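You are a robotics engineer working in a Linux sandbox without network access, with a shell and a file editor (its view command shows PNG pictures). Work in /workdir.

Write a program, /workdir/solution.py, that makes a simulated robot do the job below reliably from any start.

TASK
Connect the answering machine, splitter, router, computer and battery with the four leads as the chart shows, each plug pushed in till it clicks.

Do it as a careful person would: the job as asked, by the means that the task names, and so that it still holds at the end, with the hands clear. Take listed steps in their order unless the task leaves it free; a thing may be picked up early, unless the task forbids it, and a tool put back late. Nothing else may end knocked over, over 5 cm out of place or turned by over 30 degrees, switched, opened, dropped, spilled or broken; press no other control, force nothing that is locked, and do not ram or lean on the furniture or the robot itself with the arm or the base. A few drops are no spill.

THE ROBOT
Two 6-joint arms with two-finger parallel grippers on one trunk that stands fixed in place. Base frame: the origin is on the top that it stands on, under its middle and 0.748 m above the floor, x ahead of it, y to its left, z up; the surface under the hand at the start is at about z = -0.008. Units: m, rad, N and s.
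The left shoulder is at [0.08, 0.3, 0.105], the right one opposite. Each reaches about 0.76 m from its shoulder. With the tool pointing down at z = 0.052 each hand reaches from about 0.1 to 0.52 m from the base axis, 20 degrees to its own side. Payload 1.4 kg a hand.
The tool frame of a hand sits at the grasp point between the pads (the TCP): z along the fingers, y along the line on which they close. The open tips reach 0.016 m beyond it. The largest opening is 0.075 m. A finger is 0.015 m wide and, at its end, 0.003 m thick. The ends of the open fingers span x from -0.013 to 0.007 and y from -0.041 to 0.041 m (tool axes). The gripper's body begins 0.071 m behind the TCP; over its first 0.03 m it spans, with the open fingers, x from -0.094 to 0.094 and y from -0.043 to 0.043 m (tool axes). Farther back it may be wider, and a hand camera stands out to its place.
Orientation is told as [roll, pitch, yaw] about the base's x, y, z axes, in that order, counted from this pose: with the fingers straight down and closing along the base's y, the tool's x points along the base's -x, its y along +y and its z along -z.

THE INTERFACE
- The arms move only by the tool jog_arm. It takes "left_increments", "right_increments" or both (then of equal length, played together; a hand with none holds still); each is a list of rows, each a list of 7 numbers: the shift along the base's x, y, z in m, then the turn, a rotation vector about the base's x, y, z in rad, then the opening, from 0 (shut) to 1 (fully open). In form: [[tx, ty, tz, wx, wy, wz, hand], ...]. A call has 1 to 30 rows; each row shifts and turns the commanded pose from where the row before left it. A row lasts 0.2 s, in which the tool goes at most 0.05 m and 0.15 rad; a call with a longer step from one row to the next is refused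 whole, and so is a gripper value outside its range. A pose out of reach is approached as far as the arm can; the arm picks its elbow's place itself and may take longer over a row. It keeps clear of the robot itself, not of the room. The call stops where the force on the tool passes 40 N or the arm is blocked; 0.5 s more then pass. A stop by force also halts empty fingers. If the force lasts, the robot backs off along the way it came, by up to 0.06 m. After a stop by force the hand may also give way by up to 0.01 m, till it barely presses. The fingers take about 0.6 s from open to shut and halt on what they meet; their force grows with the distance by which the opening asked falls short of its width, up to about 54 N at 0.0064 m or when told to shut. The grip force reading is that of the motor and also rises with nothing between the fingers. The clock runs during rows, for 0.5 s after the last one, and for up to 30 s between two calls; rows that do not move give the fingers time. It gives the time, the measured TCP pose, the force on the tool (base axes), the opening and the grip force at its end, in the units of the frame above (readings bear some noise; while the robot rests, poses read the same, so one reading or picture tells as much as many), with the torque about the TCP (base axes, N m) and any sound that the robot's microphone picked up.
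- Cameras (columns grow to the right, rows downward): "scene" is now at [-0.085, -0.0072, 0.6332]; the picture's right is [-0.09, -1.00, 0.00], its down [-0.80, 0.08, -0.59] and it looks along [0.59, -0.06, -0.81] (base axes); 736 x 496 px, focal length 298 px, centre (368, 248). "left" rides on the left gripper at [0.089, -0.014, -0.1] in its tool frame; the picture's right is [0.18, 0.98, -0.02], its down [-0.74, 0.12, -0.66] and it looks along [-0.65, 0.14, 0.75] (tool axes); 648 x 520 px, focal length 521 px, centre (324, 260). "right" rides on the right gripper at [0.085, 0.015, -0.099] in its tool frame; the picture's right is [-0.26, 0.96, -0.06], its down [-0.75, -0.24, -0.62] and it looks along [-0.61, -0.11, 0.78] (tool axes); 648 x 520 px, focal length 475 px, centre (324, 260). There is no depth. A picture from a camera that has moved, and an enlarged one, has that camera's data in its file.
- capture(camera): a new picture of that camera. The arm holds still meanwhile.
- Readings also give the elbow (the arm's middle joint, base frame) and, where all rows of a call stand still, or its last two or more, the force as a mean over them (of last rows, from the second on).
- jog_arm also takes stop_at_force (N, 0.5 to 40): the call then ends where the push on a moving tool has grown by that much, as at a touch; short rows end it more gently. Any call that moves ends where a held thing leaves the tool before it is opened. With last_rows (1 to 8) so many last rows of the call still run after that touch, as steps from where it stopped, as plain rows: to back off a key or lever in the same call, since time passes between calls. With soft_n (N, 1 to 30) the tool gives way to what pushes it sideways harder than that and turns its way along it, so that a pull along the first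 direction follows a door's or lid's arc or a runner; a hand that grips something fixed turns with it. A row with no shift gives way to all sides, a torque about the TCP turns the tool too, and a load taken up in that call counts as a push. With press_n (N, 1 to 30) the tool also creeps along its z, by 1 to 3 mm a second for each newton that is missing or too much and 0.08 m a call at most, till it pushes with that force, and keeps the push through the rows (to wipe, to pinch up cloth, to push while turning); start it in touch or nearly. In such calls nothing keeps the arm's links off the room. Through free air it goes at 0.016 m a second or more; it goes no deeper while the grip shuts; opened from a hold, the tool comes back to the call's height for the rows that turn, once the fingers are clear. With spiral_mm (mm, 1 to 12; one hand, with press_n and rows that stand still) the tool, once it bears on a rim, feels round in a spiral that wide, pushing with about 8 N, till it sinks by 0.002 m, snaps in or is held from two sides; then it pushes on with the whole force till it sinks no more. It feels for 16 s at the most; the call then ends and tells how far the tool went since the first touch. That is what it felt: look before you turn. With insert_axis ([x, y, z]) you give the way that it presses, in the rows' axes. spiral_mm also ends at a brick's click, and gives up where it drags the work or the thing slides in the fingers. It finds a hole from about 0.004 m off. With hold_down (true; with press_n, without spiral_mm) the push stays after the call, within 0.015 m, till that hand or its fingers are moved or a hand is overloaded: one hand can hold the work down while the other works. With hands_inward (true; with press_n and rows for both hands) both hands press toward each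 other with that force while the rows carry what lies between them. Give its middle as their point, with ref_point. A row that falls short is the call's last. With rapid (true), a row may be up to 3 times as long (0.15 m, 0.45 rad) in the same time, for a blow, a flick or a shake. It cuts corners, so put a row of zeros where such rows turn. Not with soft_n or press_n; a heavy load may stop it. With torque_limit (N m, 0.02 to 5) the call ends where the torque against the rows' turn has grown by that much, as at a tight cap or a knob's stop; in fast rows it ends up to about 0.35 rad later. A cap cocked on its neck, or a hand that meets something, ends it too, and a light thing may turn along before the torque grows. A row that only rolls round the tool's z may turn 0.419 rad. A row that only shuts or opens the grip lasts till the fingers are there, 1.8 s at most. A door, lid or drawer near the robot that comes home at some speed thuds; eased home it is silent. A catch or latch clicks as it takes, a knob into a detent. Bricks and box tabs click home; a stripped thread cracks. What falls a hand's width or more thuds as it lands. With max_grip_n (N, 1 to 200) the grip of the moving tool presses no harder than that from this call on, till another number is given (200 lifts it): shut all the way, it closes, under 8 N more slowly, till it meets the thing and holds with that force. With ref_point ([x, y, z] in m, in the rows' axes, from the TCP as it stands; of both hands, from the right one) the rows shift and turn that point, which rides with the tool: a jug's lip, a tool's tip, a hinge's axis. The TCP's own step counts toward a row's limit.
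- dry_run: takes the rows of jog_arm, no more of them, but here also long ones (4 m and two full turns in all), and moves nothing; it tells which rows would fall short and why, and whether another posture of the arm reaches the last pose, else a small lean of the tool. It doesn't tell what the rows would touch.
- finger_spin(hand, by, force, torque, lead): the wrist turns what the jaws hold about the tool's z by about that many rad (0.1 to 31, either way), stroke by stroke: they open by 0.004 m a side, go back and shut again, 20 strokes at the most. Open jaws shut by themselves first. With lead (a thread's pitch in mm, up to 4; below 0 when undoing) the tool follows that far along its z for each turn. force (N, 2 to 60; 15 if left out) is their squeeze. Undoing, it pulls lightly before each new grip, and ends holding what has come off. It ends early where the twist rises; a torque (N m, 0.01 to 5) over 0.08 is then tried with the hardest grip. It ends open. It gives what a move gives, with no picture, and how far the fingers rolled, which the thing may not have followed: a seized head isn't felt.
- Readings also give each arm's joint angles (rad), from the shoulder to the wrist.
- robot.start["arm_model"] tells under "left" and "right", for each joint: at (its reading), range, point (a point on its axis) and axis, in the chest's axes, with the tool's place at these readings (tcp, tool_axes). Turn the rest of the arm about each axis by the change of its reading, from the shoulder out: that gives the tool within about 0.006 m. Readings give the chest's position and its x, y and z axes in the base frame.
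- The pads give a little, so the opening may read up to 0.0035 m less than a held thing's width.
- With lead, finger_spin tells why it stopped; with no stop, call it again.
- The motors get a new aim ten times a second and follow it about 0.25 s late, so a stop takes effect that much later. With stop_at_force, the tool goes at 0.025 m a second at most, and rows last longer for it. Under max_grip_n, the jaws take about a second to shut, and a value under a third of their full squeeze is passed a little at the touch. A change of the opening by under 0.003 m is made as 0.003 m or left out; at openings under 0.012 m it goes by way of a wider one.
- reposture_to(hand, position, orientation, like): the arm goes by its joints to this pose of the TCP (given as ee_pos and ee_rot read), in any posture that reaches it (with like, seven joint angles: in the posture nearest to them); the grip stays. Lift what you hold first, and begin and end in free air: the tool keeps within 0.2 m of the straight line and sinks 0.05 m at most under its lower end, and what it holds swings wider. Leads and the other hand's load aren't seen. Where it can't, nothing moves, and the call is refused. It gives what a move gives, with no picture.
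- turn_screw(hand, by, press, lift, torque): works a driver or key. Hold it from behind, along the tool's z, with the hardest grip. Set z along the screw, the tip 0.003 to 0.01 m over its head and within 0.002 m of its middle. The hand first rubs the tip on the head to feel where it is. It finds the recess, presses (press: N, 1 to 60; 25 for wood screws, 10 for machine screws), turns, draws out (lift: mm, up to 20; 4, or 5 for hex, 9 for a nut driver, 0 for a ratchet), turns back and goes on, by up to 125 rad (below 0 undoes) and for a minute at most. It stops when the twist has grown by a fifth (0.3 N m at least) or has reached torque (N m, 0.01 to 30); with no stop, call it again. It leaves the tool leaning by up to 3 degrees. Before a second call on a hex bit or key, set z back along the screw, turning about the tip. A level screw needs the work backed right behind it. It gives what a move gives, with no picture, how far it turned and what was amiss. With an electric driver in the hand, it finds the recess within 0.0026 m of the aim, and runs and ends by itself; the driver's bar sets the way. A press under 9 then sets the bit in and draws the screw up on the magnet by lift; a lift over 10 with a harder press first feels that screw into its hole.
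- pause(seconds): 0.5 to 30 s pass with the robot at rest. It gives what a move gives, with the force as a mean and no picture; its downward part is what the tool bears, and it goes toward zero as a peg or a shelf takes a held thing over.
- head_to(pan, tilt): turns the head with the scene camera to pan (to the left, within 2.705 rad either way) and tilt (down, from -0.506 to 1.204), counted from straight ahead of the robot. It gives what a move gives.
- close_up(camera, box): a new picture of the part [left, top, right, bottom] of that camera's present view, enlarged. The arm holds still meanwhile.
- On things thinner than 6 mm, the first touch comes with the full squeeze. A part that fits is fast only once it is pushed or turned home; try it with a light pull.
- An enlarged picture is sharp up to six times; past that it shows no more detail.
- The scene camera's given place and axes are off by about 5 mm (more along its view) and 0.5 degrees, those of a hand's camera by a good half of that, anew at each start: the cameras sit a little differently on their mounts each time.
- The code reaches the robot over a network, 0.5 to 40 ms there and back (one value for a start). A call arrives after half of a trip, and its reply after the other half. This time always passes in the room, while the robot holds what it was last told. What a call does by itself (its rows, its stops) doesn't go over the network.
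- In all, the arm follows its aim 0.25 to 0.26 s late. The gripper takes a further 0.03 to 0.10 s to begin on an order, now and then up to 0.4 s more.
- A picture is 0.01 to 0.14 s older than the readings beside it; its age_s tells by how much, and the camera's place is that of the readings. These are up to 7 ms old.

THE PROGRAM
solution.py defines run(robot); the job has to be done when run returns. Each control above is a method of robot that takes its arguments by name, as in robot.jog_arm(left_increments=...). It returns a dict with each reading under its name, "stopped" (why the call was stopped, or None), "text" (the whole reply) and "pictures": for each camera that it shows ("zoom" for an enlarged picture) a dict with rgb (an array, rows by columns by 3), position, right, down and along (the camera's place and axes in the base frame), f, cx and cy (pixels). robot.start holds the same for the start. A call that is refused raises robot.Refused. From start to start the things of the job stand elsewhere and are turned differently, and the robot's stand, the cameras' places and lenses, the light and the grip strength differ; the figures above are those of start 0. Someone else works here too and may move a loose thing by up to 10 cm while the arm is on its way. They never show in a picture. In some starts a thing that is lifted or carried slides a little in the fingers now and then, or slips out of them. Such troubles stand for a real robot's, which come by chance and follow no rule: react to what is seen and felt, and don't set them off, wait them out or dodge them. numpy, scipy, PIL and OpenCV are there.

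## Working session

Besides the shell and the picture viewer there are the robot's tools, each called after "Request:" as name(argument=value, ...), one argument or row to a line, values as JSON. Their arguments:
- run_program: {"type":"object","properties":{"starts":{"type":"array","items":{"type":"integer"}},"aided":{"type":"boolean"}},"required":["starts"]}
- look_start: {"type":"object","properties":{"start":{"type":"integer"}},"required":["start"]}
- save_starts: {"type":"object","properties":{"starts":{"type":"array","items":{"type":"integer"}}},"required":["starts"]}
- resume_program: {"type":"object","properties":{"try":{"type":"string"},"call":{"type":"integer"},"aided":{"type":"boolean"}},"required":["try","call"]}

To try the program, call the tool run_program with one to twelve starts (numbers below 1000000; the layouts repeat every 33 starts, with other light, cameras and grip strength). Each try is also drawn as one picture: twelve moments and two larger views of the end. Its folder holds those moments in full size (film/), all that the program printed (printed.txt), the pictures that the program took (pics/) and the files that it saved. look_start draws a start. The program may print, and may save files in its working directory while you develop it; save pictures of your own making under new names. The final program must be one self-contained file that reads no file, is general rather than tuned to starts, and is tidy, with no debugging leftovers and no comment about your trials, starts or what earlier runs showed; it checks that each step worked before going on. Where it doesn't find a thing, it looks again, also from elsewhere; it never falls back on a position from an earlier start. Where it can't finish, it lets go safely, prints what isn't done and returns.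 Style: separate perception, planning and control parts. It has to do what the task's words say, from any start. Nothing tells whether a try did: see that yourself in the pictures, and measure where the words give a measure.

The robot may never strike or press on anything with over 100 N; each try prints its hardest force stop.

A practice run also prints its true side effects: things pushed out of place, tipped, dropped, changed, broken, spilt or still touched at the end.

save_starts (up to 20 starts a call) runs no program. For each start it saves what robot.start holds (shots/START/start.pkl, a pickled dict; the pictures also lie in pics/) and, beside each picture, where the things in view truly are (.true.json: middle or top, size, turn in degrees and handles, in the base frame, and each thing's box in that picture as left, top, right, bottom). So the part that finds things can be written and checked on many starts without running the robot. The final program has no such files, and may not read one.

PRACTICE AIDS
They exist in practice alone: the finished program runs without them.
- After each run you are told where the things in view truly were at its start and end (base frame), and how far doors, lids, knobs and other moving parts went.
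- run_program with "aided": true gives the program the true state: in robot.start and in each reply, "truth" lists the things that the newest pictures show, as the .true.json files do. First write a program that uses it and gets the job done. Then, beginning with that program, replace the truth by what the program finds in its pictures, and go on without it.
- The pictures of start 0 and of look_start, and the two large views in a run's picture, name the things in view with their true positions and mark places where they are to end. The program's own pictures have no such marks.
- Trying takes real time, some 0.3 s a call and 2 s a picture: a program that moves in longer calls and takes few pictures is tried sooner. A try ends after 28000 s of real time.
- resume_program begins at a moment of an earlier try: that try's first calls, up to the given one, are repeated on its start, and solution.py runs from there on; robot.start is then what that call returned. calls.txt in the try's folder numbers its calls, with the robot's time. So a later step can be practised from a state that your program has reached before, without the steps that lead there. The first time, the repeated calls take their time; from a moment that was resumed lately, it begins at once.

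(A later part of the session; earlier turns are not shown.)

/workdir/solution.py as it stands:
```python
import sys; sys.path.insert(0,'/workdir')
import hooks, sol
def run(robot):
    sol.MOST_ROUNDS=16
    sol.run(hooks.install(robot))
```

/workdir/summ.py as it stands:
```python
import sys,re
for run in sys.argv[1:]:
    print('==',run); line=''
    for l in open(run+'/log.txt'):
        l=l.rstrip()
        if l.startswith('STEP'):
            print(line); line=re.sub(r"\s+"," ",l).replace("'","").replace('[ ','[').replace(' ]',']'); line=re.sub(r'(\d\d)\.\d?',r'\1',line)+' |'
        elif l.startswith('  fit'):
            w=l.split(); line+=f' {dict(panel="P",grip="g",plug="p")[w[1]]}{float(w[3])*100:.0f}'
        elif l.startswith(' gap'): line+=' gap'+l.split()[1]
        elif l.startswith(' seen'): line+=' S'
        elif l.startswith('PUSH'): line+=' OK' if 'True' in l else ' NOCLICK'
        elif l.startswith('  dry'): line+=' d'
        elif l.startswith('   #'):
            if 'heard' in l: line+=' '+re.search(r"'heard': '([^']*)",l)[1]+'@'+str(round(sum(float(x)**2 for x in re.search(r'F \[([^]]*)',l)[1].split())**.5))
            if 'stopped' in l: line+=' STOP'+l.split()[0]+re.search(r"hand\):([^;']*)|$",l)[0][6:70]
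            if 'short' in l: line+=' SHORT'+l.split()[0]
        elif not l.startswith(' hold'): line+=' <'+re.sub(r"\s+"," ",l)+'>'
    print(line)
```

```bash
cd /workdir && cat src/4_scene.py src/5_kin.py src/6_plan.py
```

```text
# ======================================================================================
# Perception: the panel and the leads, from the head
# ======================================================================================


def panel_swatches():
    """Points on and around the panel with their expected brightness and warmth."""
    swatches = []
    for device in DEVICES.values():
        warmth = 0.4 if device is DEVICES["splitter"] else 0.0
        for y in device.middle + device.width * np.linspace(-0.42, 0.42, 5):
            places = [(0, y, 0.03)] + [(k * device.depth, y, device.top) for k in (0.05, 0.35, 0.9)]
            swatches += [(*place, device.shade, warmth) for place in places]
    for y in np.linspace(*BOARD[1], 26)[1:-1]:
        swatches += [(-0.013, y, BOARD[2][1], np.nan, 1.0), (-0.04, y, 0.0, np.nan, -1.0)]
    return np.hsplit(np.array(swatches), (3, 4))


def correlation(rows, pattern):
    rows, pattern = rows - rows.mean(axis=1, keepdims=True), pattern - pattern.mean()
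    return rows @ unit(pattern) / np.sqrt((rows ** 2).sum(axis=1) + 9 * len(pattern))


def guess_panel(view):
    """The panel's rough pose in the base frame, from its pattern of light and dark boxes."""
    points, shade, warmth = panel_swatches()
    boxes = ~np.isnan(shade[:, 0])
    to_camera = inverse(view.stated)
    places = grid(np.arange(0.25, 0.65, 0.008), np.arange(-0.6, 0.6, 0.012), [0])
    found = []
    for yaw in np.arange(-60, 61, 2) * DEG:
        turned = transform(to_camera @ frame(turn=(0, 0, yaw)), points)
        pixels = view.project(turned + (places @ to_camera[:3, :3].T)[:, None])
        seen = view.sample(view.channels, pixels)
        worth = (correlation(seen[:, boxes, 0], shade[boxes, 0])
                 + correlation(seen[..., 1], warmth[:, 0]))
        found.append((worth.max(), frame(places[worth.argmax()], (0, 0, yaw))))
    return max(found, key=lambda pair: pair[0])[1]


def find_head(view, guess):
    """The head camera's pose in the panel frame, near a guess; or None."""
    panel = inverse(guess)
    fit = Matcher(view, PANEL, panel, twists(panel, 0.008, (0.01, 0.01, 0.02))).best()
    return inverse(fit.pose) if fit.support > 0.45 else None


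BRIGHTNESS = {"white": -0.12, "grey": -0.62, "black": -1.45}
NEUTRAL_HUE = np.array([-0.07, -0.01])
Plug = namedtuple("Plug", "lead pose quality survey")


class Survey:
    """The table, redrawn from the head's pictures as if it looked straight down."""

    def __init__(self, views, head, extent, pixel, covers=()):
        """`covers` holds the corners of convex bodies that stand in the way."""
        (near, far), (right, left) = extent
        self.eye, self.pixel = head[:3, 3], pixel
        size = int((left - right) / pixel), int((far - near) / pixel)
        self.view = View(np.zeros((*size[::-1], 3), np.float32), self.eye[2] / pixel,
                         np.array([left - self.eye[1], far - self.eye[0]]) / pixel,
                         frame(self.eye, -np.eye(3)[[1, 0, 2]]))
        self.to_camera = inverse(self.view.stated)
        unbend = head[:3, :3].T @ self.view.stated[:3, :3] @ np.linalg.inv(self.view.lens)
        for view in views:
            cv2.warpPerspective(view.rgb, view.lens @ unbend, size, self.view.rgb,
                                cv2.INTER_LINEAR | cv2.WARP_INVERSE_MAP, cv2.BORDER_TRANSPARENT)
        in_sight = np.uint8(self.view.rgb.any(axis=2))
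        for corners in covers:
            self.paint(in_sight, corners, 0)
        self.in_sight = in_sight > 0

    def pixels(self, points):
        return self.view.project(transform(self.to_camera, points))

    def places(self, pixels, height):
        """The points at a height that show at some pixels."""
        return transform(self.view.stated, self.view.rays(pixels) * (self.eye[2] - height))

    def at(self, image, points):
        pixels = np.clip(np.rint(self.pixels(points)), 0, self.view.size - 1).astype(int)
        return image[pixels[..., 1], pixels[..., 0]]

    def paint(self, image, corners, value):
        outline = np.int32(np.clip(self.pixels(corners), -2e4, 2e4).round())
        cv2.fillConvexPoly(image, cv2.convexHull(outline), value)

    def wider_than(self, mask, width):
        disc = cv2.getStructuringElement(cv2.MORPH_ELLIPSE, [int(width / self.pixel) | 1] * 2)
        return cv2.morphologyEx(np.uint8(mask), cv2.MORPH_OPEN, disc) > 0

    @cached_property
    def tones(self):
        """Logarithmic brightness, warmth and greenness, against the router's white top."""
        mix = np.float32([[1 / 3, 1 / 3, 1 / 3], [1, 0, -1], [-0.5, 1, -0.5]])
        tones = np.log(cv2.GaussianBlur(self.view.rgb, (0, 0), 1.0) + 8) @ mix.T
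        router = DEVICES["router"]
        top = grid((0.008, 0.045), router.middle + np.linspace(-0.06, 0.06, 30), [router.top])
        white = self.at(tones, top)
        return tones - np.median(white[white[:, 0] >= np.percentile(white[:, 0], 60)], axis=0)

    @cached_property
    def table_tone(self):
        front = grid(np.linspace(-0.2, -0.04, 12), np.linspace(-0.35, 0.35, 40), [0])
        return np.median(self.at(self.tones, front[self.at(self.in_sight, front)]), axis=0)

    @cached_property
    def bare(self):
        """Where the table itself shows."""
        hue = self.table_tone[1:] - NEUTRAL_HUE
        return self.in_sight & ((self.tones[..., 1:] - NEUTRAL_HUE) @ hue > 0.45 * hue @ hue)

    def table(self):
        """The space over the table's top."""
        alike = np.linalg.norm(self.tones[..., 1:] - self.table_tone[1:], axis=2) < 0.13
        parts, _ = ndimage.label(self.wider_than(alike & self.in_sight, 0.02))
        front = grid(np.linspace(-0.3, 0.1, 20), np.linspace(-0.5, 0.5, 50), [0])
        top = np.isin(parts, self.at(parts, front)) & (parts > 0)
        rim = self.places(cv2.convexHull(cv2.findNonZero(np.uint8(top)))[:, 0], 0.0)
        return Solid(np.r_[rim - (0, 0, 1), rim + (0, 0, 1)])

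    @cached_property
    def colours(self):
        """Where each lead's colour shows."""
        brightness, warmth = self.tones[..., 0], self.tones[..., 1]
        window = [int(0.09 / self.pixel)] * 2
        light = (cv2.blur(np.float32(self.bare * (brightness - self.table_tone[0])), window)
                 / (cv2.blur(np.float32(self.bare), window) + 0.1))
        nearest = np.argmin([np.abs(brightness - light - b) for b in BRIGHTNESS.values()], axis=0)
        neutral = self.in_sight & ~self.bare & (warmth < 0.25)
        colours = {lead: neutral & (nearest == k) for k, lead in enumerate(BRIGHTNESS)}
        board = np.zeros(warmth.shape, np.uint8)
        self.paint(board, box(*BOARD).corners - (0.002, 0, 0), 1)
        ledge = self.at(warmth, grid([-0.015], np.linspace(*BOARD[1], 100), [BOARD[2][1]]))
        return colours | {"yellow": self.in_sight & (warmth > np.where(
            board, np.median(ledge) + 0.2, 0.6))}

    @cached_property
    def clutter(self):
        """Where something other than the table shows."""
        return self.wider_than(~self.bare, 0.003)

    def likeness(self, lead, pose, shifts):
        """How much the colours look like a plug at a pose, for each of some shifts."""
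        kind, shape, colours = CHART[lead][0].kind, PLUGS[lead], self.colours
        eye = transform(inverse(pose), self.eye)
        near = grid(np.arange(-0.034, 0.024, 0.003), np.arange(-0.018, 0.019, 0.003), [0])
        rim = near[shape.hides(eye, near, 4.5 * MM) & ~shape.hides(eye, near, 1.5 * MM)]
        top = grid(np.linspace(-0.024, -0.002, 9), (-0.004, 0, 0.004), [PLUG_HEIGHT / 2])
        boot = grid(np.linspace(-0.040, -0.029, 6), [0], [0.002])
        nose = grid(np.linspace(0.004, kind.length - MM, 4), np.linspace(-0.3, 0.3, 3)
                    * kind.nose[0], [kind.nose[1] / 2])

        def share(image, points):
            return self.at(image, transform(pose, points) + shifts[:, None]).mean(axis=1)

        tip = share(colours["white"], nose) + (kind is not PHONE) * share(colours["grey"], nose)
        return (0.35 * share(colours[lead], top) + 0.15 * share(colours[lead], boot) + 0.2 * tip
                + 0.3 * (1 - 1.5 * share(colours[lead], rim)))

    def guesses(self, lead):
        """Poses at which the lead's colour has a plug's form, with their likeness."""
        free = np.uint8(self.colours[lead] & ~self.wider_than(self.colours[lead], 0.035))
        for device in DEVICES.values():
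            self.paint(free, device_box(device).corners, 0)
        blobs, _ = ndimage.label(cv2.GaussianBlur(np.float32(free), (0, 0), 0.003 / self.pixel)
                                 > 0.78)
        for label, window in enumerate(ndimage.find_objects(blobs), 1):
            pixels = 2 * np.argwhere(blobs[window][::2, ::2] == label) + [w.start for w in window]
            if not 4 < len(pixels) < 1500:
                continue
            middles = self.places(pixels[:, ::-1], PLUG_HEIGHT)
            poses = [frame(middles[0], (0, 0, yaw)) @ frame((PLUG_LENGTH / 2, 0, -PLUG_HEIGHT / 2))
                     for yaw in np.arange(0, 360, 12) * DEG]
            worth = np.array([self.likeness(lead, pose, middles - middles[0]) for pose in poses])
            while worth.max() > 0.6:
                turn, place = np.unravel_index(worth.argmax(), worth.shape)
                yield frame(middles[place] - middles[0]) @ poses[turn], worth.max()
                worth[:, np.linalg.norm(middles - middles[place], axis=1) < 0.014] = 0

    def refine(self, lead, pose, shifts, turns):
        guess = self.to_camera @ pose
        view = self.view.around(self.pixels(pose[:3, 3]), int(0.055 / self.pixel))
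        fit = Matcher(view, PLUGS[lead], guess, twists(guess @ PLUG_MIDDLE, shifts, turns),
                      [(PANEL, self.to_camera, 0)], spacing=1.5).best()
        return self.view.stated @ fit.pose, fit.support

    def loose_plugs(self, lead):
        for guess, likeness in sorted(self.guesses(lead), key=lambda pair: -pair[1])[:5]:
            pose, support = self.refine(lead, guess, (1.5 * MM, 1.5 * MM, 0.3 * MM),
                                        (0.1, 0.03, 0.1))
            yield Plug(lead, pose, likeness + support / 2, self)


def distinct(plugs):
    """The likeliest plugs, no two of them in one place."""
    kept = []
    for plug in sorted(plugs, key=lambda plug: -plug.quality):
        if plug.quality > 1.05 and all(apart(plug.pose, other.pose) > 0.013 for other in kept):
            kept.append(plug)
    return kept


# ======================================================================================
# Planning: the arms' reach
# ======================================================================================

HANDS = {"left": 1, "right": -1}
JOINTS = [0, 1, 3, 4, 5, 6]
FINGERS_DOWN = np.diag([-1.0, 1.0, -1.0])
FULL_OPENING = 0.075
STIFFNESS = np.array([80.0, 80.0, 80.0, 10.0, 10.0, 10.0])


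def tool_pose(place, lean=0.0, yaw=0.0, roll=0.0):
    """The tool at a place, its fingers swung forward from straight down by `lean`."""
    return frame(place, Rotation.from_euler("xyz", (roll, -lean, yaw)).as_matrix() @ FINGERS_DOWN)


def attitude(tool):
    """The lean, yaw and roll of a tool's pose."""
    roll, pitch, yaw = Rotation.from_matrix(tool[:3, :3] @ FINGERS_DOWN).as_euler("xyz")
    return np.array([-pitch, yaw, roll])


class Chain:
    """An arm's kinematics, from the model that the robot gives of itself."""

    def __init__(self, start, hand):
        model = start["arm_model"][hand]
        chest = frame(start["chest position"], np.transpose(start["chest axes"]))
        self.rest = np.array(model["at"])[JOINTS]
        self.low, self.high = np.array(model["range"])[JOINTS].T
        self.points = transform(chest, np.array(model["point"])[JOINTS])
        self.axes = unit(np.array(model["axis"])[JOINTS] @ chest[:3, :3].T)
        turn = Rotation.from_matrix(np.transpose(model["tool_axes"])).as_matrix()
        self.tool = chest @ frame(model["tcp"], turn)

    def forward(self, angles):
        """The tool's pose, and a point on each joint's axis with that axis."""
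        motion, points, axes = np.eye(4), [], []
        for point, axis, angle in zip(self.points, self.axes, angles - self.rest):
            points.append(transform(motion, point))
            axes.append(motion[:3, :3] @ axis)
            turn = cv2.Rodrigues(axis * angle)[0]
            motion = motion @ frame(point - turn @ point, turn)
        return motion @ self.tool, np.array(points), np.array(axes)

    def solve(self, pose, angles=None, margin=0.0):
        """Joint angles, a margin inside their ranges, that put the tool at a pose; or None."""
        if angles is None:
            offset = pose[:3, 3] - self.points[0]
            swing = np.arctan2(offset[1], offset[0])
            angles = self.rest.copy()
            angles[0] = swing * np.sign(self.axes[0, 2])
            angles[5] = wrap(heading(pose) + np.pi - swing) * np.sign(self.axes[5, 2])
        weights = np.array([1, 1, 1, 0.2, 0.2, 0.2])
        for _ in range(20):
            tool, points, axes = self.forward(angles)
            miss = difference(pose, tool) * weights
            if np.linalg.norm(miss) < 0.02 * MM:
                return angles
            rate = np.c_[np.cross(axes, tool[:3, 3] - points), axes] * weights
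            step = np.linalg.solve(rate @ rate.T + 1e-5 * np.eye(6), rate @ miss)
            angles = np.clip(angles + step * min(1, 0.5 / np.abs(step).max()),
                             self.low + margin, self.high - margin)
        return None

    def straining(self, angles, point, force):
        """Where to aim the tool for the springy joints to push with a force at a point of it."""
        tool, points, axes = self.forward(angles)
        torques = np.cross(axes, transform(tool, point) - points) @ force
        return self.forward(angles + torques / STIFFNESS)[0]

    def bodies(self, angles):
        """The corners of convex bodies that hold the arm."""
        tool, (foot, shoulder, elbow, wrist, knuckle, _), axes = self.forward(angles)
        forearm = elbow + 0.06 * unit(np.cross(wrist - elbow, axes[2]))
        palm, tip, camera = transform(tool, [(-0.044, 0, -0.09), (0, 0, 0), (0.095, 0, -0.11)])
        limbs = [(foot, shoulder, 0.05), (shoulder, elbow, 0.045), (elbow, forearm, 0.068),
                 (forearm, wrist, 0.05), (wrist, knuckle, 0.06), (knuckle, palm, 0.075),
                 (palm, tip, 0.04), (palm, camera, 0.035)]
        plate = grid(foot[0] + np.array([-0.043, 0.043]), foot[1] + np.array([-0.122, 0.122]), [0])
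        return [plate] + [np.r_[a + radius * BALL, b + radius * BALL] for a, b, radius in limbs]


class Calibration:
    """A Kalman filter on where a hand truly is, for what its motors read.

    Its state: offsets of the six joints, a shift of the arm's foot, a shift of the tool, and a
    twist of slack that is forgotten as the hand moves on.
    """

    SIZES = np.r_[np.array([1.2, 1.2, 1.0, 3.0, 3.0, 3.0]) * DEG, [8 * MM] * 3, [2 * MM] * 3,
                  [0.8 * MM] * 3, [0.45 * DEG] * 3]
    SLACK = np.arange(18) >= 12

    def __init__(self, chain):
        self.chain = chain
        self.state = np.zeros(len(self.SIZES))
        self.covariance = np.diag(self.SIZES ** 2)
        # The joints' offsets turn the hand far more than they shift it.
        rate = self.rate(chain.rest)[:3]
        shared = self.covariance @ rate.T
        self.covariance -= shared @ np.linalg.solve(rate @ shared + 1e-4 * np.eye(3), shared.T)

    def error(self, angles, state=None):
        """The true tool's pose in the frame of the tool as read."""
        state = self.state if state is None else state
        true = frame(state[6:9]) @ self.chain.forward(angles + state[:6])[0]
        return inverse(self.chain.forward(angles)[0]) @ true @ frame(state[9:12] + state[12:15],
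                                                                     state[15:])

    def rate(self, angles):
        back = inverse(self.error(angles))
        return np.transpose([difference(back @ self.error(angles, self.state + step), np.eye(4))
                             for step in 1e-5 * np.eye(len(self.state))]) / 1e-5

    def spread(self, angles):
        """Twists in the tool's frame, one standard deviation long, by which it may be off."""
        rate = self.rate(angles)
        return np.linalg.cholesky(rate @ self.covariance @ rate.T)

    def moved(self, step):
        kept = 0.93 * np.exp(-np.linalg.norm(step[:3]) / 0.08 - np.linalg.norm(step[3:]) / 0.6)
        keep = np.where(self.SLACK, kept, 1.0)
        self.state = self.state * keep
        self.covariance = (self.covariance * np.outer(keep, keep)
                           + np.diag((1 - keep ** 2) * self.SIZES ** 2))

    def observe(self, angles, offset, information):
        """Take in that the tool was seen at an offset, in units of its spread."""
        gain = np.linalg.solve(self.spread(angles), self.rate(angles) @ self.covariance).T
        self.state = self.state + gain @ offset
        learnt = np.eye(6) - np.linalg.inv(np.eye(6) + information)
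        self.covariance = self.covariance - gain @ learnt @ gain.T


# ======================================================================================
# Planning: grips, routes and the order of work
# ======================================================================================

JAW_GAP = 0.021
LOW_ROUTE, HIGH_ROUTE = 0.08, 0.13
SOCKET_APPROACH = 0.012
FINGER_END = grid((-0.008, 0.007), [0], [0.016])
Step = namedtuple("Step", "arm plug socket grip")


def grip_pose(lean, behind, yaw=0.0):
    """The tool in a plug's frame: fingertips level with its underside, behind its shoulder."""
    tool = tool_pose((0, 0, 0), lean, yaw)
    tips = transform(tool, FINGER_END)
    return frame((-behind - tips[:, 0].mean(), 0, -PLUG_HEIGHT / 2 - tips[:, 2].min())) @ tool


# Only a hand that leans forward keeps off the devices at a socket.  With the other grips a plug
# is first laid where it can be taken like that.
PLUGGING_GRIPS = [grip_pose(0.5, 0.0165), grip_pose(0.42, 0.020), grip_pose(0.6, 0.0145)]
SHIFTING_GRIPS = [grip_pose(lean, 0.014, yaw)
                  for lean in (0.25, 0.0, 0.5, -0.25, -0.5) for yaw in (0.0, np.pi)]


def hand_points():
    """Points on the hand's edges in the tool frame, and which of them are not on a finger."""
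    parts = gripper_shape(JAW_GAP).solids + [box((0.075, 0.11), (-0.03, 0.03), (-0.125, -0.09))]
    ends = np.concatenate([solid.corners[solid.ends] for solid in parts])
    return np.linspace(ends[:, 0], ends[:, 1], 12).reshape(-1, 3)


HAND_POINTS = hand_points()


def room_for_hand(tool):
    """The hand's distance from the panel."""
    points = transform(tool, HAND_POINTS)
    near = points[(points[:, 0] > BOARD[0][0] - 0.03) & (points[:, 2] < 0.12)]
    return PANEL.clearance(near).min(initial=0.03)


def hand_fits(tool, margin=0.0):
    """Whether the hand is off the panel, with its body and camera above the leads."""
    lowest = transform(tool, HAND_POINTS[HAND_POINTS[:, 2] < -0.05])[:, 2].min()
    return lowest > 0.022 and room_for_hand(tool) > margin


def sweep(start, goal, foot):
    """Poses from a start to a goal that keep off the arm's foot and don't wind up its wrist."""
    ends = np.array([start[:3, 3], goal[:3, 3]])
    places = np.linspace(*ends, 9)
    outward = places[:, :2] - foot[:2]
    radii = np.linalg.norm(outward, axis=1)
    radii = np.maximum(radii, np.minimum(np.linspace(radii[0], radii[-1], 9), 0.24))
    places[:, :2] = foot[:2] + unit(outward) * radii[:, None]
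    swings = np.arctan2(outward[:, 1], outward[:, 0])
    attitudes = np.array([attitude(start), attitude(goal)])
    attitudes[:, 1] = wrap(attitudes[:, 1] - swings[[0, -1]])
    return [tool_pose(place, lean, yaw + swing, roll)
            for place, swing, (lean, yaw, roll) in zip(places, swings, np.linspace(*attitudes, 9))]


def route(start, goal, foot):
    """Poses that lead up, across and down to a goal."""
    for height in (LOW_ROUTE, HIGH_ROUTE):
        ends = [raised(pose, max(0.0, height - pose[2, 3])) for pose in (start, goal)]
        across = sweep(*ends, foot)
        if min(map(room_for_hand, across)) > 0.012:
            break
    return across + [goal]


def lookout(grasp):
    """The pose over a grasp from which the hand's camera sees the whole plug."""
    lean, yaw, _ = attitude(grasp)
    pose = tool_pose(grasp[:3, 3] + (0, 0, 0.045), min(lean, 0.3), yaw)
    return pose if room_for_hand(pose) > 0.008 else raised(grasp, 0.035)


def facing(socket, gap):
    """A plug with its tip that far before a socket."""
    return mouth(socket) @ frame((-socket.kind.length - gap, 0, 0))


def tail(plug):
    return transform(plug, (-PLUG_LENGTH - BOOT_LENGTH - 0.02, 0, 0))


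def can_plug(arm, hold, socket, via=()):
    """Whether an arm gets a plug, held like that, home in a socket."""
    home, before = mouth(socket) @ inverse(hold), facing(socket, SOCKET_APPROACH) @ inverse(hold)
    return (hand_fits(home, -1.5 * MM) and arm.reaches(home) and arm.reaches(before)
            and arm.can_visit(*via, before))


def pair_up(plugs, sockets):
    """Give a lead's loose plugs its free sockets, so that its ends don't cross."""
    if len(plugs) < 2:
        return [(plug, min(sockets, key=lambda socket: apart(plug.pose, mouth(socket))))
                for plug in plugs]
    leftward = (plugs[0].pose + plugs[1].pose)[:3, 1] + (0, 1, 0)
    return list(zip(sorted(plugs, key=lambda plug: leftward @ tail(plug.pose)),
                    sorted(sockets, key=lambda socket: socket.y)))


def crowding(plug):
    """How much lies where the fingers come down beside a plug."""
    survey = plug.survey
    beside = grid(np.linspace(-0.028, -0.002, 14), (-0.014, -0.012, -0.01, 0.01, 0.012, 0.014), [0])
    own = PLUGS[plug.lead].hides(transform(inverse(plug.pose), survey.eye), beside, 2 * MM)
    return (survey.at(survey.clutter, transform(plug.pose, beside)) & ~own).mean()


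def drawback(plug, socket, plugs):
    """What speaks against taking this plug next."""
    ys = [other.y for other in CHART[plug.lead]]
    cost = 6 * crowding(plug) + 4 * max(0.0, 1.35 - plug.quality)
    for other in plugs:
        x, y, _ = (other.pose @ PLUG_MIDDLE)[:3, 3]
        if other.lead != plug.lead:
            cost += 0.5 * (x > -0.17 and min(ys) - 0.015 < y < max(ys) + 0.015)
        elif other is not plug:
            cost += 0.3 + 2 * np.linalg.norm(tail(other.pose) - tail(mouth(socket)))
    return cost


def next_step(arms, plugs, free, failures):
    """The best plug, socket, hand and grip to go on with; or None."""
    options = []
    for lead, sockets in CHART.items():
        own = [plug for plug in plugs if plug.lead == lead]
        for plug, socket in pair_up(own, [socket for socket in sockets if socket in free]):
            failed = [step for step in failures if apart(step.plug.pose, plug.pose) < 0.012]
            base = drawback(plug, socket, plugs) + 2 * len(failed)
            for arm, (rank, grip) in itertools.product(
                    arms, enumerate(PLUGGING_GRIPS + SHIFTING_GRIPS)):
                direct = rank < len(PLUGGING_GRIPS)
                again = sum(step.arm is arm and step.grip is grip for step in failed)
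                cost = (base + 0.03 * rank + 0.8 * (not direct) + again
                        + 0.5 * np.linalg.norm(mouth(socket)[:3, 3] - arm.foot))
                options.append((cost, direct, Step(arm, plug, socket, grip)))
    for _, direct, step in sorted(options, key=lambda option: option[0]):
        arm, grasp = step.arm, level(step.plug.pose) @ step.grip
        if hand_fits(grasp, MM) and arm.reaches(grasp) and arm.reaches(lookout(grasp)):
            via = lookout(grasp), grasp
            if (can_plug(arm, inverse(step.grip), step.socket, via) if direct
                    else arm.can_visit(*via)):
                return step
    return None


def level(plug):
    """A plug's pose without its tilt."""
    middle = plug @ PLUG_MIDDLE
    return frame(middle[:3, 3], (0, 0, heading(plug))) @ inverse(PLUG_MIDDLE)


def resting_place(step, hold, anchors):
    """The tool's pose to lay a held plug down, as nearly before its socket as may be; or None."""
    arm, survey, was = step.arm, step.plug.survey, step.plug.pose
    others = survey.clutter & ~ndimage.binary_dilation(survey.colours[step.plug.lead], iterations=3)
    plot = grid(np.linspace(-0.045, 0.015, 13), np.linspace(-0.018, 0.018, 10), [-0.003])
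    ideal = lying(-0.052, step.socket.y, 0.0)
    options = []
    for x, y, yaw in grid(np.arange(-0.045, -0.3, -0.015), np.arange(-0.3, 0.31, 0.015),
                          np.arange(-120, 121, 20) * DEG):
        plug = lying(x, step.socket.y + y, yaw)
        slack = all(np.linalg.norm(tail(plug) - end) < max(0.23, np.linalg.norm(tail(was) - end))
                    for end in anchors)
        if slack:
            options.append((apart(plug, ideal) + 0.4 * apart(plug, was) + 0.1 * abs(yaw)
                            + survey.at(others, transform(plug, plot)).mean(), plug))
    for _, plug in sorted(options, key=lambda option: option[0]):
        tool = plug @ inverse(hold)
        tool = raised(tool, max(0.0, -transform(tool, FINGER_END)[:, 2].min()) + MM)
        if arm.reaches(tool) and hand_fits(tool, 0.003) and arm.can_visit(tool):
            return tool
    return None


def stand_by(arm, swing, radius, table):
    """The hand raised and swung outward, but no farther than the table's top goes."""
    def place(angle, reach):
        return transform(frame(arm.foot * (1, 1, 0), (0, 0, angle)), (reach, 0, HIGH_ROUTE))

    angle = ahead = heading(arm.base)
    for farther in ahead + arm.side * np.linspace(0, swing, 12):
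        if table.clearance(place(farther, radius + 0.08)) > 0.02:
            break
        angle = farther
    return tool_pose(place(angle, radius), 0.3, angle)
```

```bash
cd /workdir && cat src/7_arm.py src/8_job.py; cat dev.py viz.py tile.py
```

```text
# ======================================================================================
# Control: one arm with its camera
# ======================================================================================


class Setback(Exception):
    """A step did not work; the job takes stock and tries again."""


class Link:
    """The robot, with its newest readings."""

    def __init__(self, robot):
        self.robot = robot
        self.readings = robot.start

    def call(self, control, **arguments):
        try:
            return getattr(self.robot, control)(**arguments)
        except self.robot.Refused as refusal:
            raise Setback(f"{control} was refused: {refusal}") from refusal

    def act(self, control, **arguments):
        self.readings = self.call(control, **arguments)
        return self.readings

    def look(self, camera):
        return View.of(self.call("capture", camera=camera)["pictures"][camera])

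    def look_closely(self, camera, whole, middle, zoom):
        """An enlarged picture around a pixel of the camera's whole view."""
        half = whole.size / zoom / 2
        middle = np.clip(middle, half, whole.size - half)
        window = [int(round(side)) for side in np.r_[middle - half, middle + half]]
        return View.of(self.call("close_up", camera=camera, box=window)["pictures"]["zoom"])


class Arm:
    """Moves a hand to true poses in the panel frame, and learns its errors from the panel."""

    def __init__(self, link, hand, base):
        self.link, self.hand, self.side, self.base = link, hand, HANDS[hand], base
        self.chain = Chain(link.robot.start, hand)
        self.foot = transform(base, self.chain.points[0])
        self.calibration = Calibration(self.chain)
        self.calibrated = False
        self.asked_opening = min(self.read("opening"), FULL_OPENING)
        self.whole_view = link.look(hand)
        self.tool_in_camera = inverse(self.whole_view.stated) @ self.pose_read

    def read(self, name):
        return self.link.readings[f"{self.hand}_{name}"]

    @property
    def angles(self):
        return np.array(self.read("joint angles"))[JOINTS]

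    @property
    def pose_read(self):
        roll, pitch, yaw = self.read("ee_rot")
        return tool_pose(self.read("ee_pos"), -pitch, yaw, roll)

    @property
    def pose(self):
        return self.base @ self.pose_read @ self.calibration.error(self.angles)

    @property
    def to_camera(self):
        return self.tool_in_camera @ inverse(self.pose)

    def reading_for(self, goal):
        """What the motors will read with the hand truly at a goal."""
        reading = inverse(self.base) @ goal @ inverse(self.calibration.error(self.angles))
        for _ in range(2):
            angles = self.chain.solve(reading)
            if angles is None:
                break
            reading = inverse(self.base) @ goal @ inverse(self.calibration.error(angles))
        return reading

    def reaches(self, goal):
        """Whether a pose is well within the joints' ranges, with the camera off the foot."""
        camera = goal @ inverse(self.tool_in_camera)
        outward = goal[:3, 3] - self.foot
        if (np.linalg.norm(camera[:3, 3] - self.foot) < 0.088
                or abs(wrap(attitude(goal)[1] - np.arctan2(outward[1], outward[0]))) > 2.3):
            return False
        return self.chain.solve(self.reading_for(goal), margin=4 * DEG) is not None

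    def rows(self, steps):
        return {f"{self.hand}_increments":
                [[*map(float, step), self.asked_opening / FULL_OPENING] for step in steps]}

    def can_visit(self, *goals):
        """Ask the robot whether it gets to some poses, one after the other."""
        poses = [self.pose]
        for goal in goals:
            poses += route(poses[-1], goal, self.foot)[:-1:2] + [goal]
        readings = [self.pose_read, *map(self.reading_for, poses[1:])]
        steps = map(difference, readings[1:], readings)
        return "fall short" not in self.link.call("dry_run", **self.rows(steps))["text"]

    def jog(self, steps, **options):
        before = self.pose_read
        reply = self.link.act("jog_arm", **self.rows(steps), **options)
        self.calibration.moved(difference(self.pose_read, before))
        return reply

    def move(self, *goals, speed=0.15):
        """Go through some poses, in straight lines."""
        steps, at = [], self.pose_read
        for reading in map(self.reading_for, goals):
            way = difference(reading, at)
            count = 1 + int(max(np.linalg.norm(way[:3]) / (0.2 * speed),
                                np.linalg.norm(way[3:]) / 0.13))
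            steps += [way / count] * count
            at = reading
        for first in range(0, len(steps), 30):
            reply = self.jog(steps[first:first + 30])
            if reply["stopped"]:
                raise Setback(f"the {self.hand} arm was stopped: {reply['stopped']}")

    def travel(self, goal, speed=0.15):
        if np.linalg.norm(difference(goal, self.pose) * (1, 1, 1, 0.2, 0.2, 0.2)) > 0.008:
            self.move(*route(self.pose, goal, self.foot), speed=speed)

    def settle(self, goal, tolerance, tries=6):
        """Work off what friction leaves between the hand and a goal; stop if it is held back."""
        reading, start, asked = self.reading_for(goal), self.pose_read, np.zeros(6)
        for _ in range(tries):
            miss = difference(reading, self.pose_read)
            if (np.all(np.abs(self.base[:3, :3] @ miss[:3]) < tolerance)
                    and np.linalg.norm(miss[3:]) < 0.8 * DEG):
                return
            count = 1 + int(max(np.linalg.norm(miss[:3]) / 0.006, np.linalg.norm(miss[3:]) / 0.06))
            step = miss * (0.8 if count == 1 else 1.0)
            reply = self.jog([step / count] * count + [np.zeros(6)])
            if reply["stopped"]:
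                raise Setback(f"the {self.hand} arm was stopped: {reply['stopped']}")
            asked += step
            strain = asked - difference(self.pose_read, start)
            if np.linalg.norm(strain[:3]) > 0.007:
                self.jog([-strain / (count + 1)] * count)
                return

    def grip(self, opening):
        self.asked_opening = opening
        return self.jog([np.zeros(6)] * 2)

    def fingers(self, margin=1.2 * MM):
        """The gripper, as something that covers part of the hand's pictures."""
        return gripper_shape(self.read("opening")), self.tool_in_camera, margin

    def find_fingers(self):
        """Measure how the camera sits on the hand, from the fingers' outline."""
        view = self.link.look(self.hand)
        guess = inverse(view.stated) @ self.pose_read
        roots = Shape([box((-0.1, 0.02), (-0.1, 0.1), (-0.12, -0.045))]), guess, 0
        fit = Matcher(view, gripper_shape(self.read("opening")), guess,
                      twists(np.eye(4), 3 * MM, 0.25 * DEG), [roots]).best()
        if fit.support > 0.6:
            self.tool_in_camera = fit.pose
        return fit.support > 0.6

    def find_panel(self, covers=()):
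        """Correct the calibration by where the panel shows; tells whether it did."""
        spread = -twists(self.tool_in_camera) @ self.calibration.spread(self.angles)
        fit = Matcher(self.link.look(self.hand), PANEL, self.to_camera, spread,
                      [self.fingers(), *covers]).best()
        found = fit.support > 0.45 and fit.count > 100
        if found:
            self.calibration.observe(self.angles, fit.offset, fit.information / 10)
        return found

    def find_plug(self, lead, guess, spread, zoom):
        """Fit a plug near a guess; guess, spread and the fit's pose are in the tool frame."""
        seen = self.tool_in_camera @ guess
        middle = self.whole_view.project((seen @ PLUG_MIDDLE)[:3, 3])
        view = self.link.look_closely(self.hand, self.whole_view, middle, zoom)
        fit = Matcher(view, PLUGS[lead], seen, twists(self.tool_in_camera) @ spread,
                      [self.fingers(0.3 * MM), (PANEL, self.to_camera, 0)]).best()
        return fit._replace(pose=inverse(self.tool_in_camera) @ fit.pose)


# ======================================================================================
# Control: taking a plug and pushing it home
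# ======================================================================================

PUSHES = (12, 16, 20, 24, 29)
AIMS = np.array([(0, 0), (0, 0), (0, 1), (0, -1), (1, 0), (-1, 0)]) * MM


def calibrate(arm):
    """Let a hand find its own fingers, and then the panel from several sides."""
    arm.calibration = Calibration(arm.chain)
    arm.asked_opening = 0.045
    near = np.clip(arm.foot[1], -0.25, 0.25)
    sights, fingers_found = 0, False
    for x, inward, lean, yaw in ((-0.12, 0.15, 0.1, 0.0), (-0.07, 0.25, 0.45, 0.4),
                                 (-0.06, 0.05, 0.35, -0.2), (-0.07, 0.35, 0.4, 0.2),
                                 (-0.06, 0.15, 0.4, 0.5), (-0.06, -0.05, 0.4, 0.5)):
        pose = tool_pose((x, near - arm.side * inward, 0.105), lean, -arm.side * yaw)
        if arm.reaches(pose) and arm.can_visit(pose):
            arm.travel(pose)
            arm.jog([np.zeros(6)])
            fingers_found = fingers_found or arm.find_fingers()
            sights += fingers_found and arm.find_panel()
            if sights == 3:
                break
    arm.calibrated = sights >= 2
    if not arm.calibrated:
        raise Setback(f"the {arm.hand} camera does not find the devices")


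class Handling:
    """One plug's way from the table into its socket."""

    def __init__(self, step):
        self.step, self.arm, self.lead, self.socket = step, step.arm, step.plug.lead, step.socket
        self.hold = None

    def home_in(self):
        """Bring the open fingers down around the plug, looking at it again on the way."""
        arm, grip, plug = self.arm, self.step.grip, self.step.plug.pose
        spread = twists(plug @ PLUG_MIDDLE, (0.004, 0.003, 0.003), (0.15, 0.08, 0.05))
        arm.asked_opening = JAW_GAP
        arm.travel(lookout(level(plug) @ grip))
        arm.jog([np.zeros(6)])
        arm.find_panel()
        for zoom, height in ((2.0, 0.016), (2.5, 0.0)):
            to_tool = inverse(arm.pose)
            fit = arm.find_plug(self.lead, to_tool @ plug, twists(to_tool) @ spread, zoom)
            if fit.support < 0.42:
                raise Setback(f"the {self.lead} plug is not where the head saw it")
            plug = arm.pose @ fit.pose
            spread = twists(plug @ PLUG_MIDDLE, 1.5 * MM, (0.05, 0.03, 0.02))
            grasp = level(plug) @ grip
            if not hand_fits(grasp, -MM):
                raise Setback(f"there is no room for the hand at the {self.lead} plug")
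            arm.settle(raised(grasp, height), 1.0 * MM)
        return inverse(arm.pose) @ plug

    def take(self):
        hold = self.home_in()
        if apart(self.step.grip @ hold, np.eye(4)) > 0.007:
            raise Setback(f"the fingers did not get down around the {self.lead} plug")
        self.arm.grip(0.0)
        if self.arm.read("opening") < 0.008:
            raise Setback(f"the fingers missed the {self.lead} plug")
        x, _, z = (self.step.grip @ hold @ PLUG_MIDDLE)[:3, 3]
        pitch = -np.arcsin((self.step.grip @ hold)[2, 0])
        self.hold = inverse(self.step.grip) @ frame((x, 0, z), (0, pitch, 0)) @ inverse(PLUG_MIDDLE)
        self.arm.move(raised(self.arm.pose, 0.025), speed=0.05)
        self.check_hold()

    def check_hold(self):
        """See how the plug sits in the fingers now."""
        if self.arm.read("opening") < 0.008:
            raise Setback(f"the {self.lead} plug slipped out of the fingers")
        for doubt in (1, 3):
            spread = twists(self.hold @ PLUG_MIDDLE, (1.5 * MM, 0.5 * MM, MM), (0.02, 0.05, 0.015))
            fit = self.arm.find_plug(self.lead, self.hold, doubt * spread, 3.0)
            if fit.support > 0.45:
                self.hold = fit.pose
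                return
        raise Setback(f"the {self.lead} plug does not show between the fingers")

    def cover(self):
        return PLUGS[self.lead], self.arm.tool_in_camera @ self.hold, MM

    def line_up(self, aim):
        """Set the plug's tip right before the socket."""
        arm = self.arm
        goal = frame((0, *aim)) @ facing(self.socket, 0.003)
        arm.jog([np.zeros(6)])
        for _ in range(4):
            if not arm.find_panel([self.cover()]):
                arm.calibrated = False
                raise Setback(f"the {arm.hand} camera does not find the socket")
            self.check_hold()
            if np.all(np.abs(difference(goal, arm.pose @ self.hold)[:3]) < (0.002, 5e-4, 5e-4)):
                return
            arm.settle(goal @ inverse(self.hold), (0.001, 3.5e-4, 3.5e-4))

    def gap(self):
        """How far the held plug is from home, by a picture of the devices."""
        arm = self.arm
        fit = Matcher(arm.link.look(arm.hand), PANEL, arm.to_camera,
                      twists(arm.tool_in_camera, 2 * MM, DEG), [arm.fingers(), self.cover()]).best()
        return SOCKET_FRONT - (inverse(fit.pose) @ arm.tool_in_camera @ self.hold)[0, 3]

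    def push(self):
        """Push straight in, harder step by step; tells whether the plug clicked."""
        arm = self.arm
        home = arm.reading_for(frame((SOCKET_FRONT - (arm.pose @ self.hold)[0, 3], 0, 0))
                               @ arm.pose)
        angles = arm.chain.solve(home, arm.angles)
        if angles is None:
            raise Setback("the socket is out of reach")
        aimed, sounds = arm.pose_read, []

        def press(force):
            nonlocal aimed
            aim = arm.chain.straining(angles, self.hold[:3, 3], force * arm.base[0, :3])
            way = difference(aim, aimed)
            count = 2 + int(np.linalg.norm(way[:3]) / 0.012)
            reply = arm.jog([way / count] * count + [np.zeros(6)])
            aimed = arm.pose_read if reply["stopped"] else aim
            sounds.append(str(reply.get("heard")))
            return not reply["stopped"] and arm.read("opening") > 0.008

        def clicked():
            return any("snap" in sound or "click" in sound for sound in sounds)

        going = press(0) and press(7)
        if going and self.gap() < self.socket.kind.length - 1.5 * MM:
            for force in PUSHES:
                going = going and (clicked() or press(force))
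        if going or not arm.link.readings["stopped"]:
            press(0)
        return clicked()

    def back_out(self):
        self.arm.move(facing(self.socket, SOCKET_APPROACH) @ inverse(self.hold), speed=0.03)

    def plug_in(self):
        arm = self.arm
        arm.travel(facing(self.socket, SOCKET_APPROACH) @ inverse(self.hold), speed=0.08)
        for aim in AIMS:
            self.line_up(aim)
            clicked = self.push()
            if clicked and self.gap() < 2.5 * MM:
                return self.let_go()
            self.back_out()
        raise Setback(f"the {self.lead} plug does not go into {self.socket.label}")

    def lay_down(self, anchors):
        place = resting_place(self.step, self.hold, anchors)
        if place is None:
            place = level(self.step.plug.pose) @ self.step.grip
        self.arm.travel(raised(place, 0.008), speed=0.08)
        self.arm.settle(place, 1.5 * MM, tries=3)
        self.let_go()

    def let_go(self):
        self.arm.grip(max(JAW_GAP, self.arm.read("opening") + 0.006))
        self.hold = None
        self.arm.move(raised(self.arm.pose, 0.025), speed=0.05)


# ======================================================================================
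# The job
# ======================================================================================

WORK_AREA = ((-0.42, 0.07), (-0.6, 0.6))
STANCES = ((1.6, 0.26), (0.0, 0.26), (0.8, 0.3), (1.9, 0.34))
MOST_ROUNDS = 40


class Job:
    def __init__(self, robot):
        self.link = Link(robot)
        self.free = set(SOCKETS)
        self.failures = []
        self.arms, self.head, self.base, self.table = [], None, None, None

    def find_panel(self):
        """Turn the head to the devices, and find where the robot stands before them."""
        pan = self.link.readings["head pan, tilt"][0] / 2
        for turn in (0.0, 0.3, -0.3, 0.7, -0.7):
            self.link.act("head_to", pan=pan + turn, tilt=1.0)
            self.link.act("pause", seconds=0.5)
            view = self.link.look("scene")
            self.head = find_head(view, inverse(guess_panel(view)) @ view.stated)
            if self.head is not None:
                panel = view.stated @ inverse(self.head)
                self.base = inverse(frame(panel[:3, 3], (0, 0, heading(panel))))
                self.table = Survey([view], self.head, ((-0.7, 0.4), (-1.1, 1.1)), 0.003).table()
                return
        raise Setback("the devices are not in sight")

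    def clear_hands(self, stance=STANCES[0]):
        for arm in sorted(self.arms, key=lambda arm: arm.pose[2, 3]):
            arm.travel(stand_by(arm, *stance, self.table), speed=0.2)

    def survey(self, leads):
        """Look closely at the table before the sockets of some leads."""
        whole = self.link.look("scene")
        head = find_head(whole, self.head)
        self.head = self.head if head is None else head
        ys = [socket.y for lead in leads for socket in CHART[lead]]
        area = grid(np.linspace(-0.36, 0.06, 15), np.linspace(min(ys) - 0.3, max(ys) + 0.3, 40), [0])
        unseen = whole.project(transform(inverse(self.head), area))
        unseen, views, zoom = unseen[whole.shows(unseen)], [whole], 1000 / whole.focal
        while len(unseen):
            covered = np.all(np.abs(unseen[:, None] - unseen) < whole.size / zoom / 2, axis=2)
            best = (covered @ (1 / covered.sum(axis=0) ** 2)).argmax()
            views.append(self.link.look_closely("scene", whole, unseen[best], zoom))
            unseen = unseen[~covered[best]]
        pole = np.c_[np.r_[0.058 * circle(), 0.03 * circle()], np.repeat((0, 0.3), 16)]
        bodies = [pole] + [body for arm in self.arms for body in arm.chain.bodies(arm.angles)]
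        return Survey(views, self.head, WORK_AREA, 0.7 * MM,
                      [transform(self.base, body) for body in bodies])

    def take_stock(self):
        """The loose plugs; while some are missing, the arms make way and the head looks again."""
        wanted = {lead: len(self.free & set(pair)) for lead, pair in CHART.items()}
        missing, seen = [lead for lead in CHART if wanted[lead]], []
        for stance in STANCES:
            self.clear_hands(stance)
            survey = self.survey(missing)
            seen = distinct(seen + [plug for lead in missing for plug in survey.loose_plugs(lead)])
            missing = [lead for lead in missing if wanted[lead]
                       > sum(plug.lead == lead and plug.quality > 1.2 for plug in seen)]
            if not missing:
                break
        self.clear_hands()
        return [plug for lead in CHART
                for plug in [plug for plug in seen if plug.lead == lead][:wanted[lead]]]

    def carry_out(self, step):
        anchors = [tail(mouth(socket)) for socket in set(CHART[step.plug.lead]) - self.free]
        handling = Handling(step)
        try:
            if not step.arm.calibrated:
                calibrate(step.arm)
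            handling.take()
            if can_plug(step.arm, handling.hold, step.socket):
                handling.plug_in()
                self.free.remove(step.socket)
        finally:
            self.failures.append(step)
            if handling.hold is not None and step.arm.read("opening") > 0.002:
                handling.lay_down(anchors)
            elif step.arm.asked_opening == 0:
                handling.let_go()

    def work(self):
        self.find_panel()
        self.arms = [Arm(self.link, hand, self.base) for hand in HANDS]
        stuck = 0
        for _ in range(MOST_ROUNDS):
            if not self.free or stuck == 2:
                break
            try:
                step = next_step(self.arms, self.take_stock(), self.free, self.failures)
                stuck = 0 if step else stuck + 1
                if step:
                    self.carry_out(step)
            except Setback as setback:
                print(f"Trying again, as {setback}.")
        self.clear_hands()


def run(robot):
    job = Job(robot)
    try:
        job.work()
    except Setback as setback:
        print(f"Giving up, as {setback}.")
    for lead, pair in CHART.items():
        for socket in pair:
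            if socket in job.free:
                print(f"Not done: the {lead} lead is not in {socket.label} of the {socket.device}.")
    if not job.free:
        print("All four leads are plugged in.")
import pickle, cv2, numpy as np, time
class Rec:
    def __init__(s,robot):
        s._r=robot; s.start=robot.start; s.Refused=robot.Refused; s._f=open('rec.pkl','wb'); s._put('start',{},robot.start); s.n=0
    def _put(s,name,kw,r):
        r=dict(r); r['pictures']={k:{**v,'rgb':cv2.imencode('.png',v['rgb'])[1]} for k,v in r.get('pictures',{}).items()}
        pickle.dump((name,kw,r),s._f); s._f.flush()
    def __getattr__(s,name):
        def f(**kw):
            s.n+=1
            try: r=getattr(s._r,name)(**kw)
            except s.Refused as e:
                s._put(name,kw,{'refused':str(e)}); raise
            s._put(name,kw,r); return r
        return f
def load(path,dec=True):
    out=[]
    with open(path+'/rec.pkl','rb') as f:
        while True:
            try: e=pickle.load(f)
            except EOFError: break
            if dec:
                for v in e[2]['pictures'].values(): v['rgb']=cv2.imdecode(v['rgb'],1)
            out.append(e)
    return out
import cv2,numpy as np
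from tile import tile
import sol
def draw(view,items,up=1,flip=None,crop=None,text=None,agree=True):
    im=np.clip(view.rgb,0,255).astype('u1')[:,:,::-1].copy()
    if up!=1: im=cv2.resize(im,None,fx=up,fy=up,interpolation=cv2.INTER_CUBIC)
    for it in items:
        shape,pose=it[:2]; covers=it[2] if len(it)>2 else ()
        m=sol.Matcher(view,shape,pose,np.eye(6),covers); o=m.outline(np.zeros(6))
        if not len(o.pixels): continue
        a=m.agreement(o,np.zeros((1,6)),1.5)[0] if agree else np.ones(len(o.pixels))
        for p,g in zip(o.pixels,a):
            q=((p+.5)*up-.5).round().astype(int)
            im[q[1]:q[1]+1+(up>2),q[0]:q[0]+1+(up>2)]=it[3] if len(it)>3 else (0,255,0) if g>0.5 else (0,0,255)
    if crop is not None:
        u,v,r=crop; im=cv2.getRectSubPix(im,(int(2*r*up),int(2*r*up)),(int(u*up)+.5,int(v*up)+.5))
    if flip or (flip is None and view.size[0]==648): im=im[::-1,::-1].copy()
    if text: cv2.putText(im,text,(3,14),0,0.5,(255,0,255),1)
    return im
import sys,cv2,numpy as np
def tile(ims,cols,out,scale=1.0):
    h=max(i.shape[0] for i in ims); w=max(i.shape[1] for i in ims)
    ims=[cv2.copyMakeBorder(i,0,h-i.shape[0],0,w-i.shape[1],0) for i in ims]
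    while len(ims)%cols: ims.append(ims[0]*0)
    m=np.vstack([np.hstack(ims[i:i+cols]) for i in range(0,len(ims),cols)])
    if scale!=1: m=cv2.resize(m,None,fx=scale,fy=scale,interpolation=cv2.INTER_AREA)
    cv2.imwrite(out,m)
if __name__=='__main__':
    ims=[cv2.imread(f) for f in sys.argv[3:]]
    ims=[i[::-1,::-1] if i.shape[1]==648 else i for i in ims]
    tile(ims,int(sys.argv[1]),'/workdir/tmp/t.png',float(sys.argv[2]))
```

```bash
cd /workdir && cp sol.py solution.py && python3 summ.py runs/013_start0 | cut -c1-900
```

```text
== runs/013_start0
 P74 P76 S
STEP#16 cpu 5 (left, grey, MODEM, [-81 126 6.1] [2. -0.4 -14], grip, [0.5, 0.0]) | g85 P91 P89 P94 P91 p86 p86 p82 P59 p81 P64 p81 P66 gap4.9 snap@16 OK P63 gap-0.2 P76 S
STEP#72 cpu 11 (left, white, PHONE, [-151 84 6.] [-0.6 -0.1 -42], grip, [0.5, 0.0]) | P84 p88 p85 p74 P73 p65 P74 p68 P76 gap5.3 snap@14 OK P76 gap1.1 P74 S
STEP#115 cpu 16 (left, white, LINE, [-103 228 6.1] [0. -0.3 -1.4], grip, [0.5, 0.0]) | P82 p87 p87 p71 P80 p79 P83 p77 P82 p80 P84 gap5.4 snap@13 OK P85 gap1.4 P75 S
STEP#161 cpu 21 (right, yellow, LAN, [-94 -159 6.1] [0.3 -0.2 -18], grip, [0.5, 0.0]) | g87 P93 P88 P94 P90 p89 p90 p85 P78 p85 P76 p83 P76 p83 P76 p84 P81 gap7.1 snap@16 OK P81 gap1.1 P74 S
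STEP#241 cpu 28 (left, yellow, LAN, [-55 -46 6.2] [-1.4 -0.5 0.9], grip, [0.5, 0.0]) | P88 p87 p88 p83 P70 p82 P72 p83 P72 p83 P70 gap6.6 NOCLICK P65 p80 P61 p81 P65 p81 P64 p82 P65 gap3.3 NOCLICK P69 p77 P70 p82 P71 p82 P62 p84 P64 gap7.0 snap@24 OK P64 gap0.3 P74 S
STEP#353 cpu 37 (left, grey, DSL, [-111 9.8 6.] [4.9 -0.1 -15], grip, [0.5, 0.0]) | P78 p85 p86 p83 P52 p81 P50 p81 P50 p79 P52 p79 P52 gap12.0 NOCLICK P49 p79 P51 p80 P50 p78 P51 p80 P50 gap4.6 snap@12 OK P62 gap-0.0 P73 S
STEP#436 cpu 45 (right, black, OUTPUT, [-137 -417 6.] [-1.5 0.3 -1.7], grip, [0.5, 0.0]) | P93 p82 p84 p77 P72 p80 P70 p79 P72 p78 P76 gap8.9 NOCLICK P71 p76 P70 gap8.7 NOCLICK P67 p78 P72 p77 P72 p78 P77 gap8.7 NOCLICK P69 p78 P74 p77 P78 gap9.4 NOCLICK P71 p79 P73 p78 P71 p78 P76 gap6.6 snap@15 OK P75 gap0.9 P73 S
STEP#545 cpu 55 (right, black, POWER, [-103 -246 6.] [-0.7 0.1 -5.4], grip, [0.5, 0.0]) | P77 p85 p85 p75 P57 p73 P52 p73 P56 p70 P56 p70 P63 gap6.5 snap@14 OK P56 gap0.6 <All four leads are plugged in.>
```

Request:
run_program(
  starts=[3],
)

```text
start 3: the program ran to its end; ended at 793 s after 854 calls; force stops 0; side effects: none; picture: runs/014_start3/film.png
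truly, at the start (base frame, m): white phone lead middle [0.248, 0.201, -0.005]; white phone plug middle [0.323, 0.291, -0.003], turned -95.0 degrees; white phone plug middle [0.344, 0.15, -0.003], turned -59.0 degrees; grey phone lead middle [0.221, 0.112, -0.006]; grey phone plug middle [0.295, 0.189, -0.003], turned -95.0 degrees; grey phone plug middle [0.326, 0.062, -0.003], turned -81.0 degrees; yellow network lead middle [0.232, -0.04, -0.007]; yellow network plug middle [0.333, -0.031, -0.003], turned -89.0 degrees; yellow network plug middle [0.3, -0.088, -0.003], turned -92.0 degrees; black power lead middle [0.263, -0.292, -0.007]; black power plug middle [0.285, -0.214, -0.003], turned -61.0 degrees; black power plug middle [0.373, -0.263, -0.003], turned -26.0 degrees; wiring chart middle [0.649, 0.115, 0.152], turned -85.0 degrees
truly, at the end (base frame, m): white phone lead middle [0.298, 0.216, 0.017]; white phone plug middle [0.389, 0.267, 0.037], turned -88.0 degrees; white phone plug middle [0.394, 0.169, 0.037], turned -87.0 degrees; grey phone lead middle [0.314, 0.09, 0.014]; grey phone plug middle [0.396, 0.125, 0.037], turned -86.0 degrees; grey phone plug middle [0.4, 0.05, 0.037], turned -87.0 degrees; yellow network lead middle [0.322, -0.074, 0.014]; yellow network plug middle [0.403, 0.0, 0.037], turned -87.0 degrees; yellow network plug middle [0.41, -0.154, 0.037], turned -87.0 degrees; black power lead middle [0.327, -0.155, 0.021]; black power plug middle [0.403, -0.05, 0.037], turned -87.0 degrees; black power plug middle [0.414, -0.262, 0.037], turned -87.0 degrees
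Trying again, as the black plug does not go into OUTPUT.
Trying again, as the black plug does not go into OUTPUT.
Trying again, as the fingers did not get down around the white plug.
Trying again, as the fingers did not get down around the white plug.
All four leads are plugged in.
```

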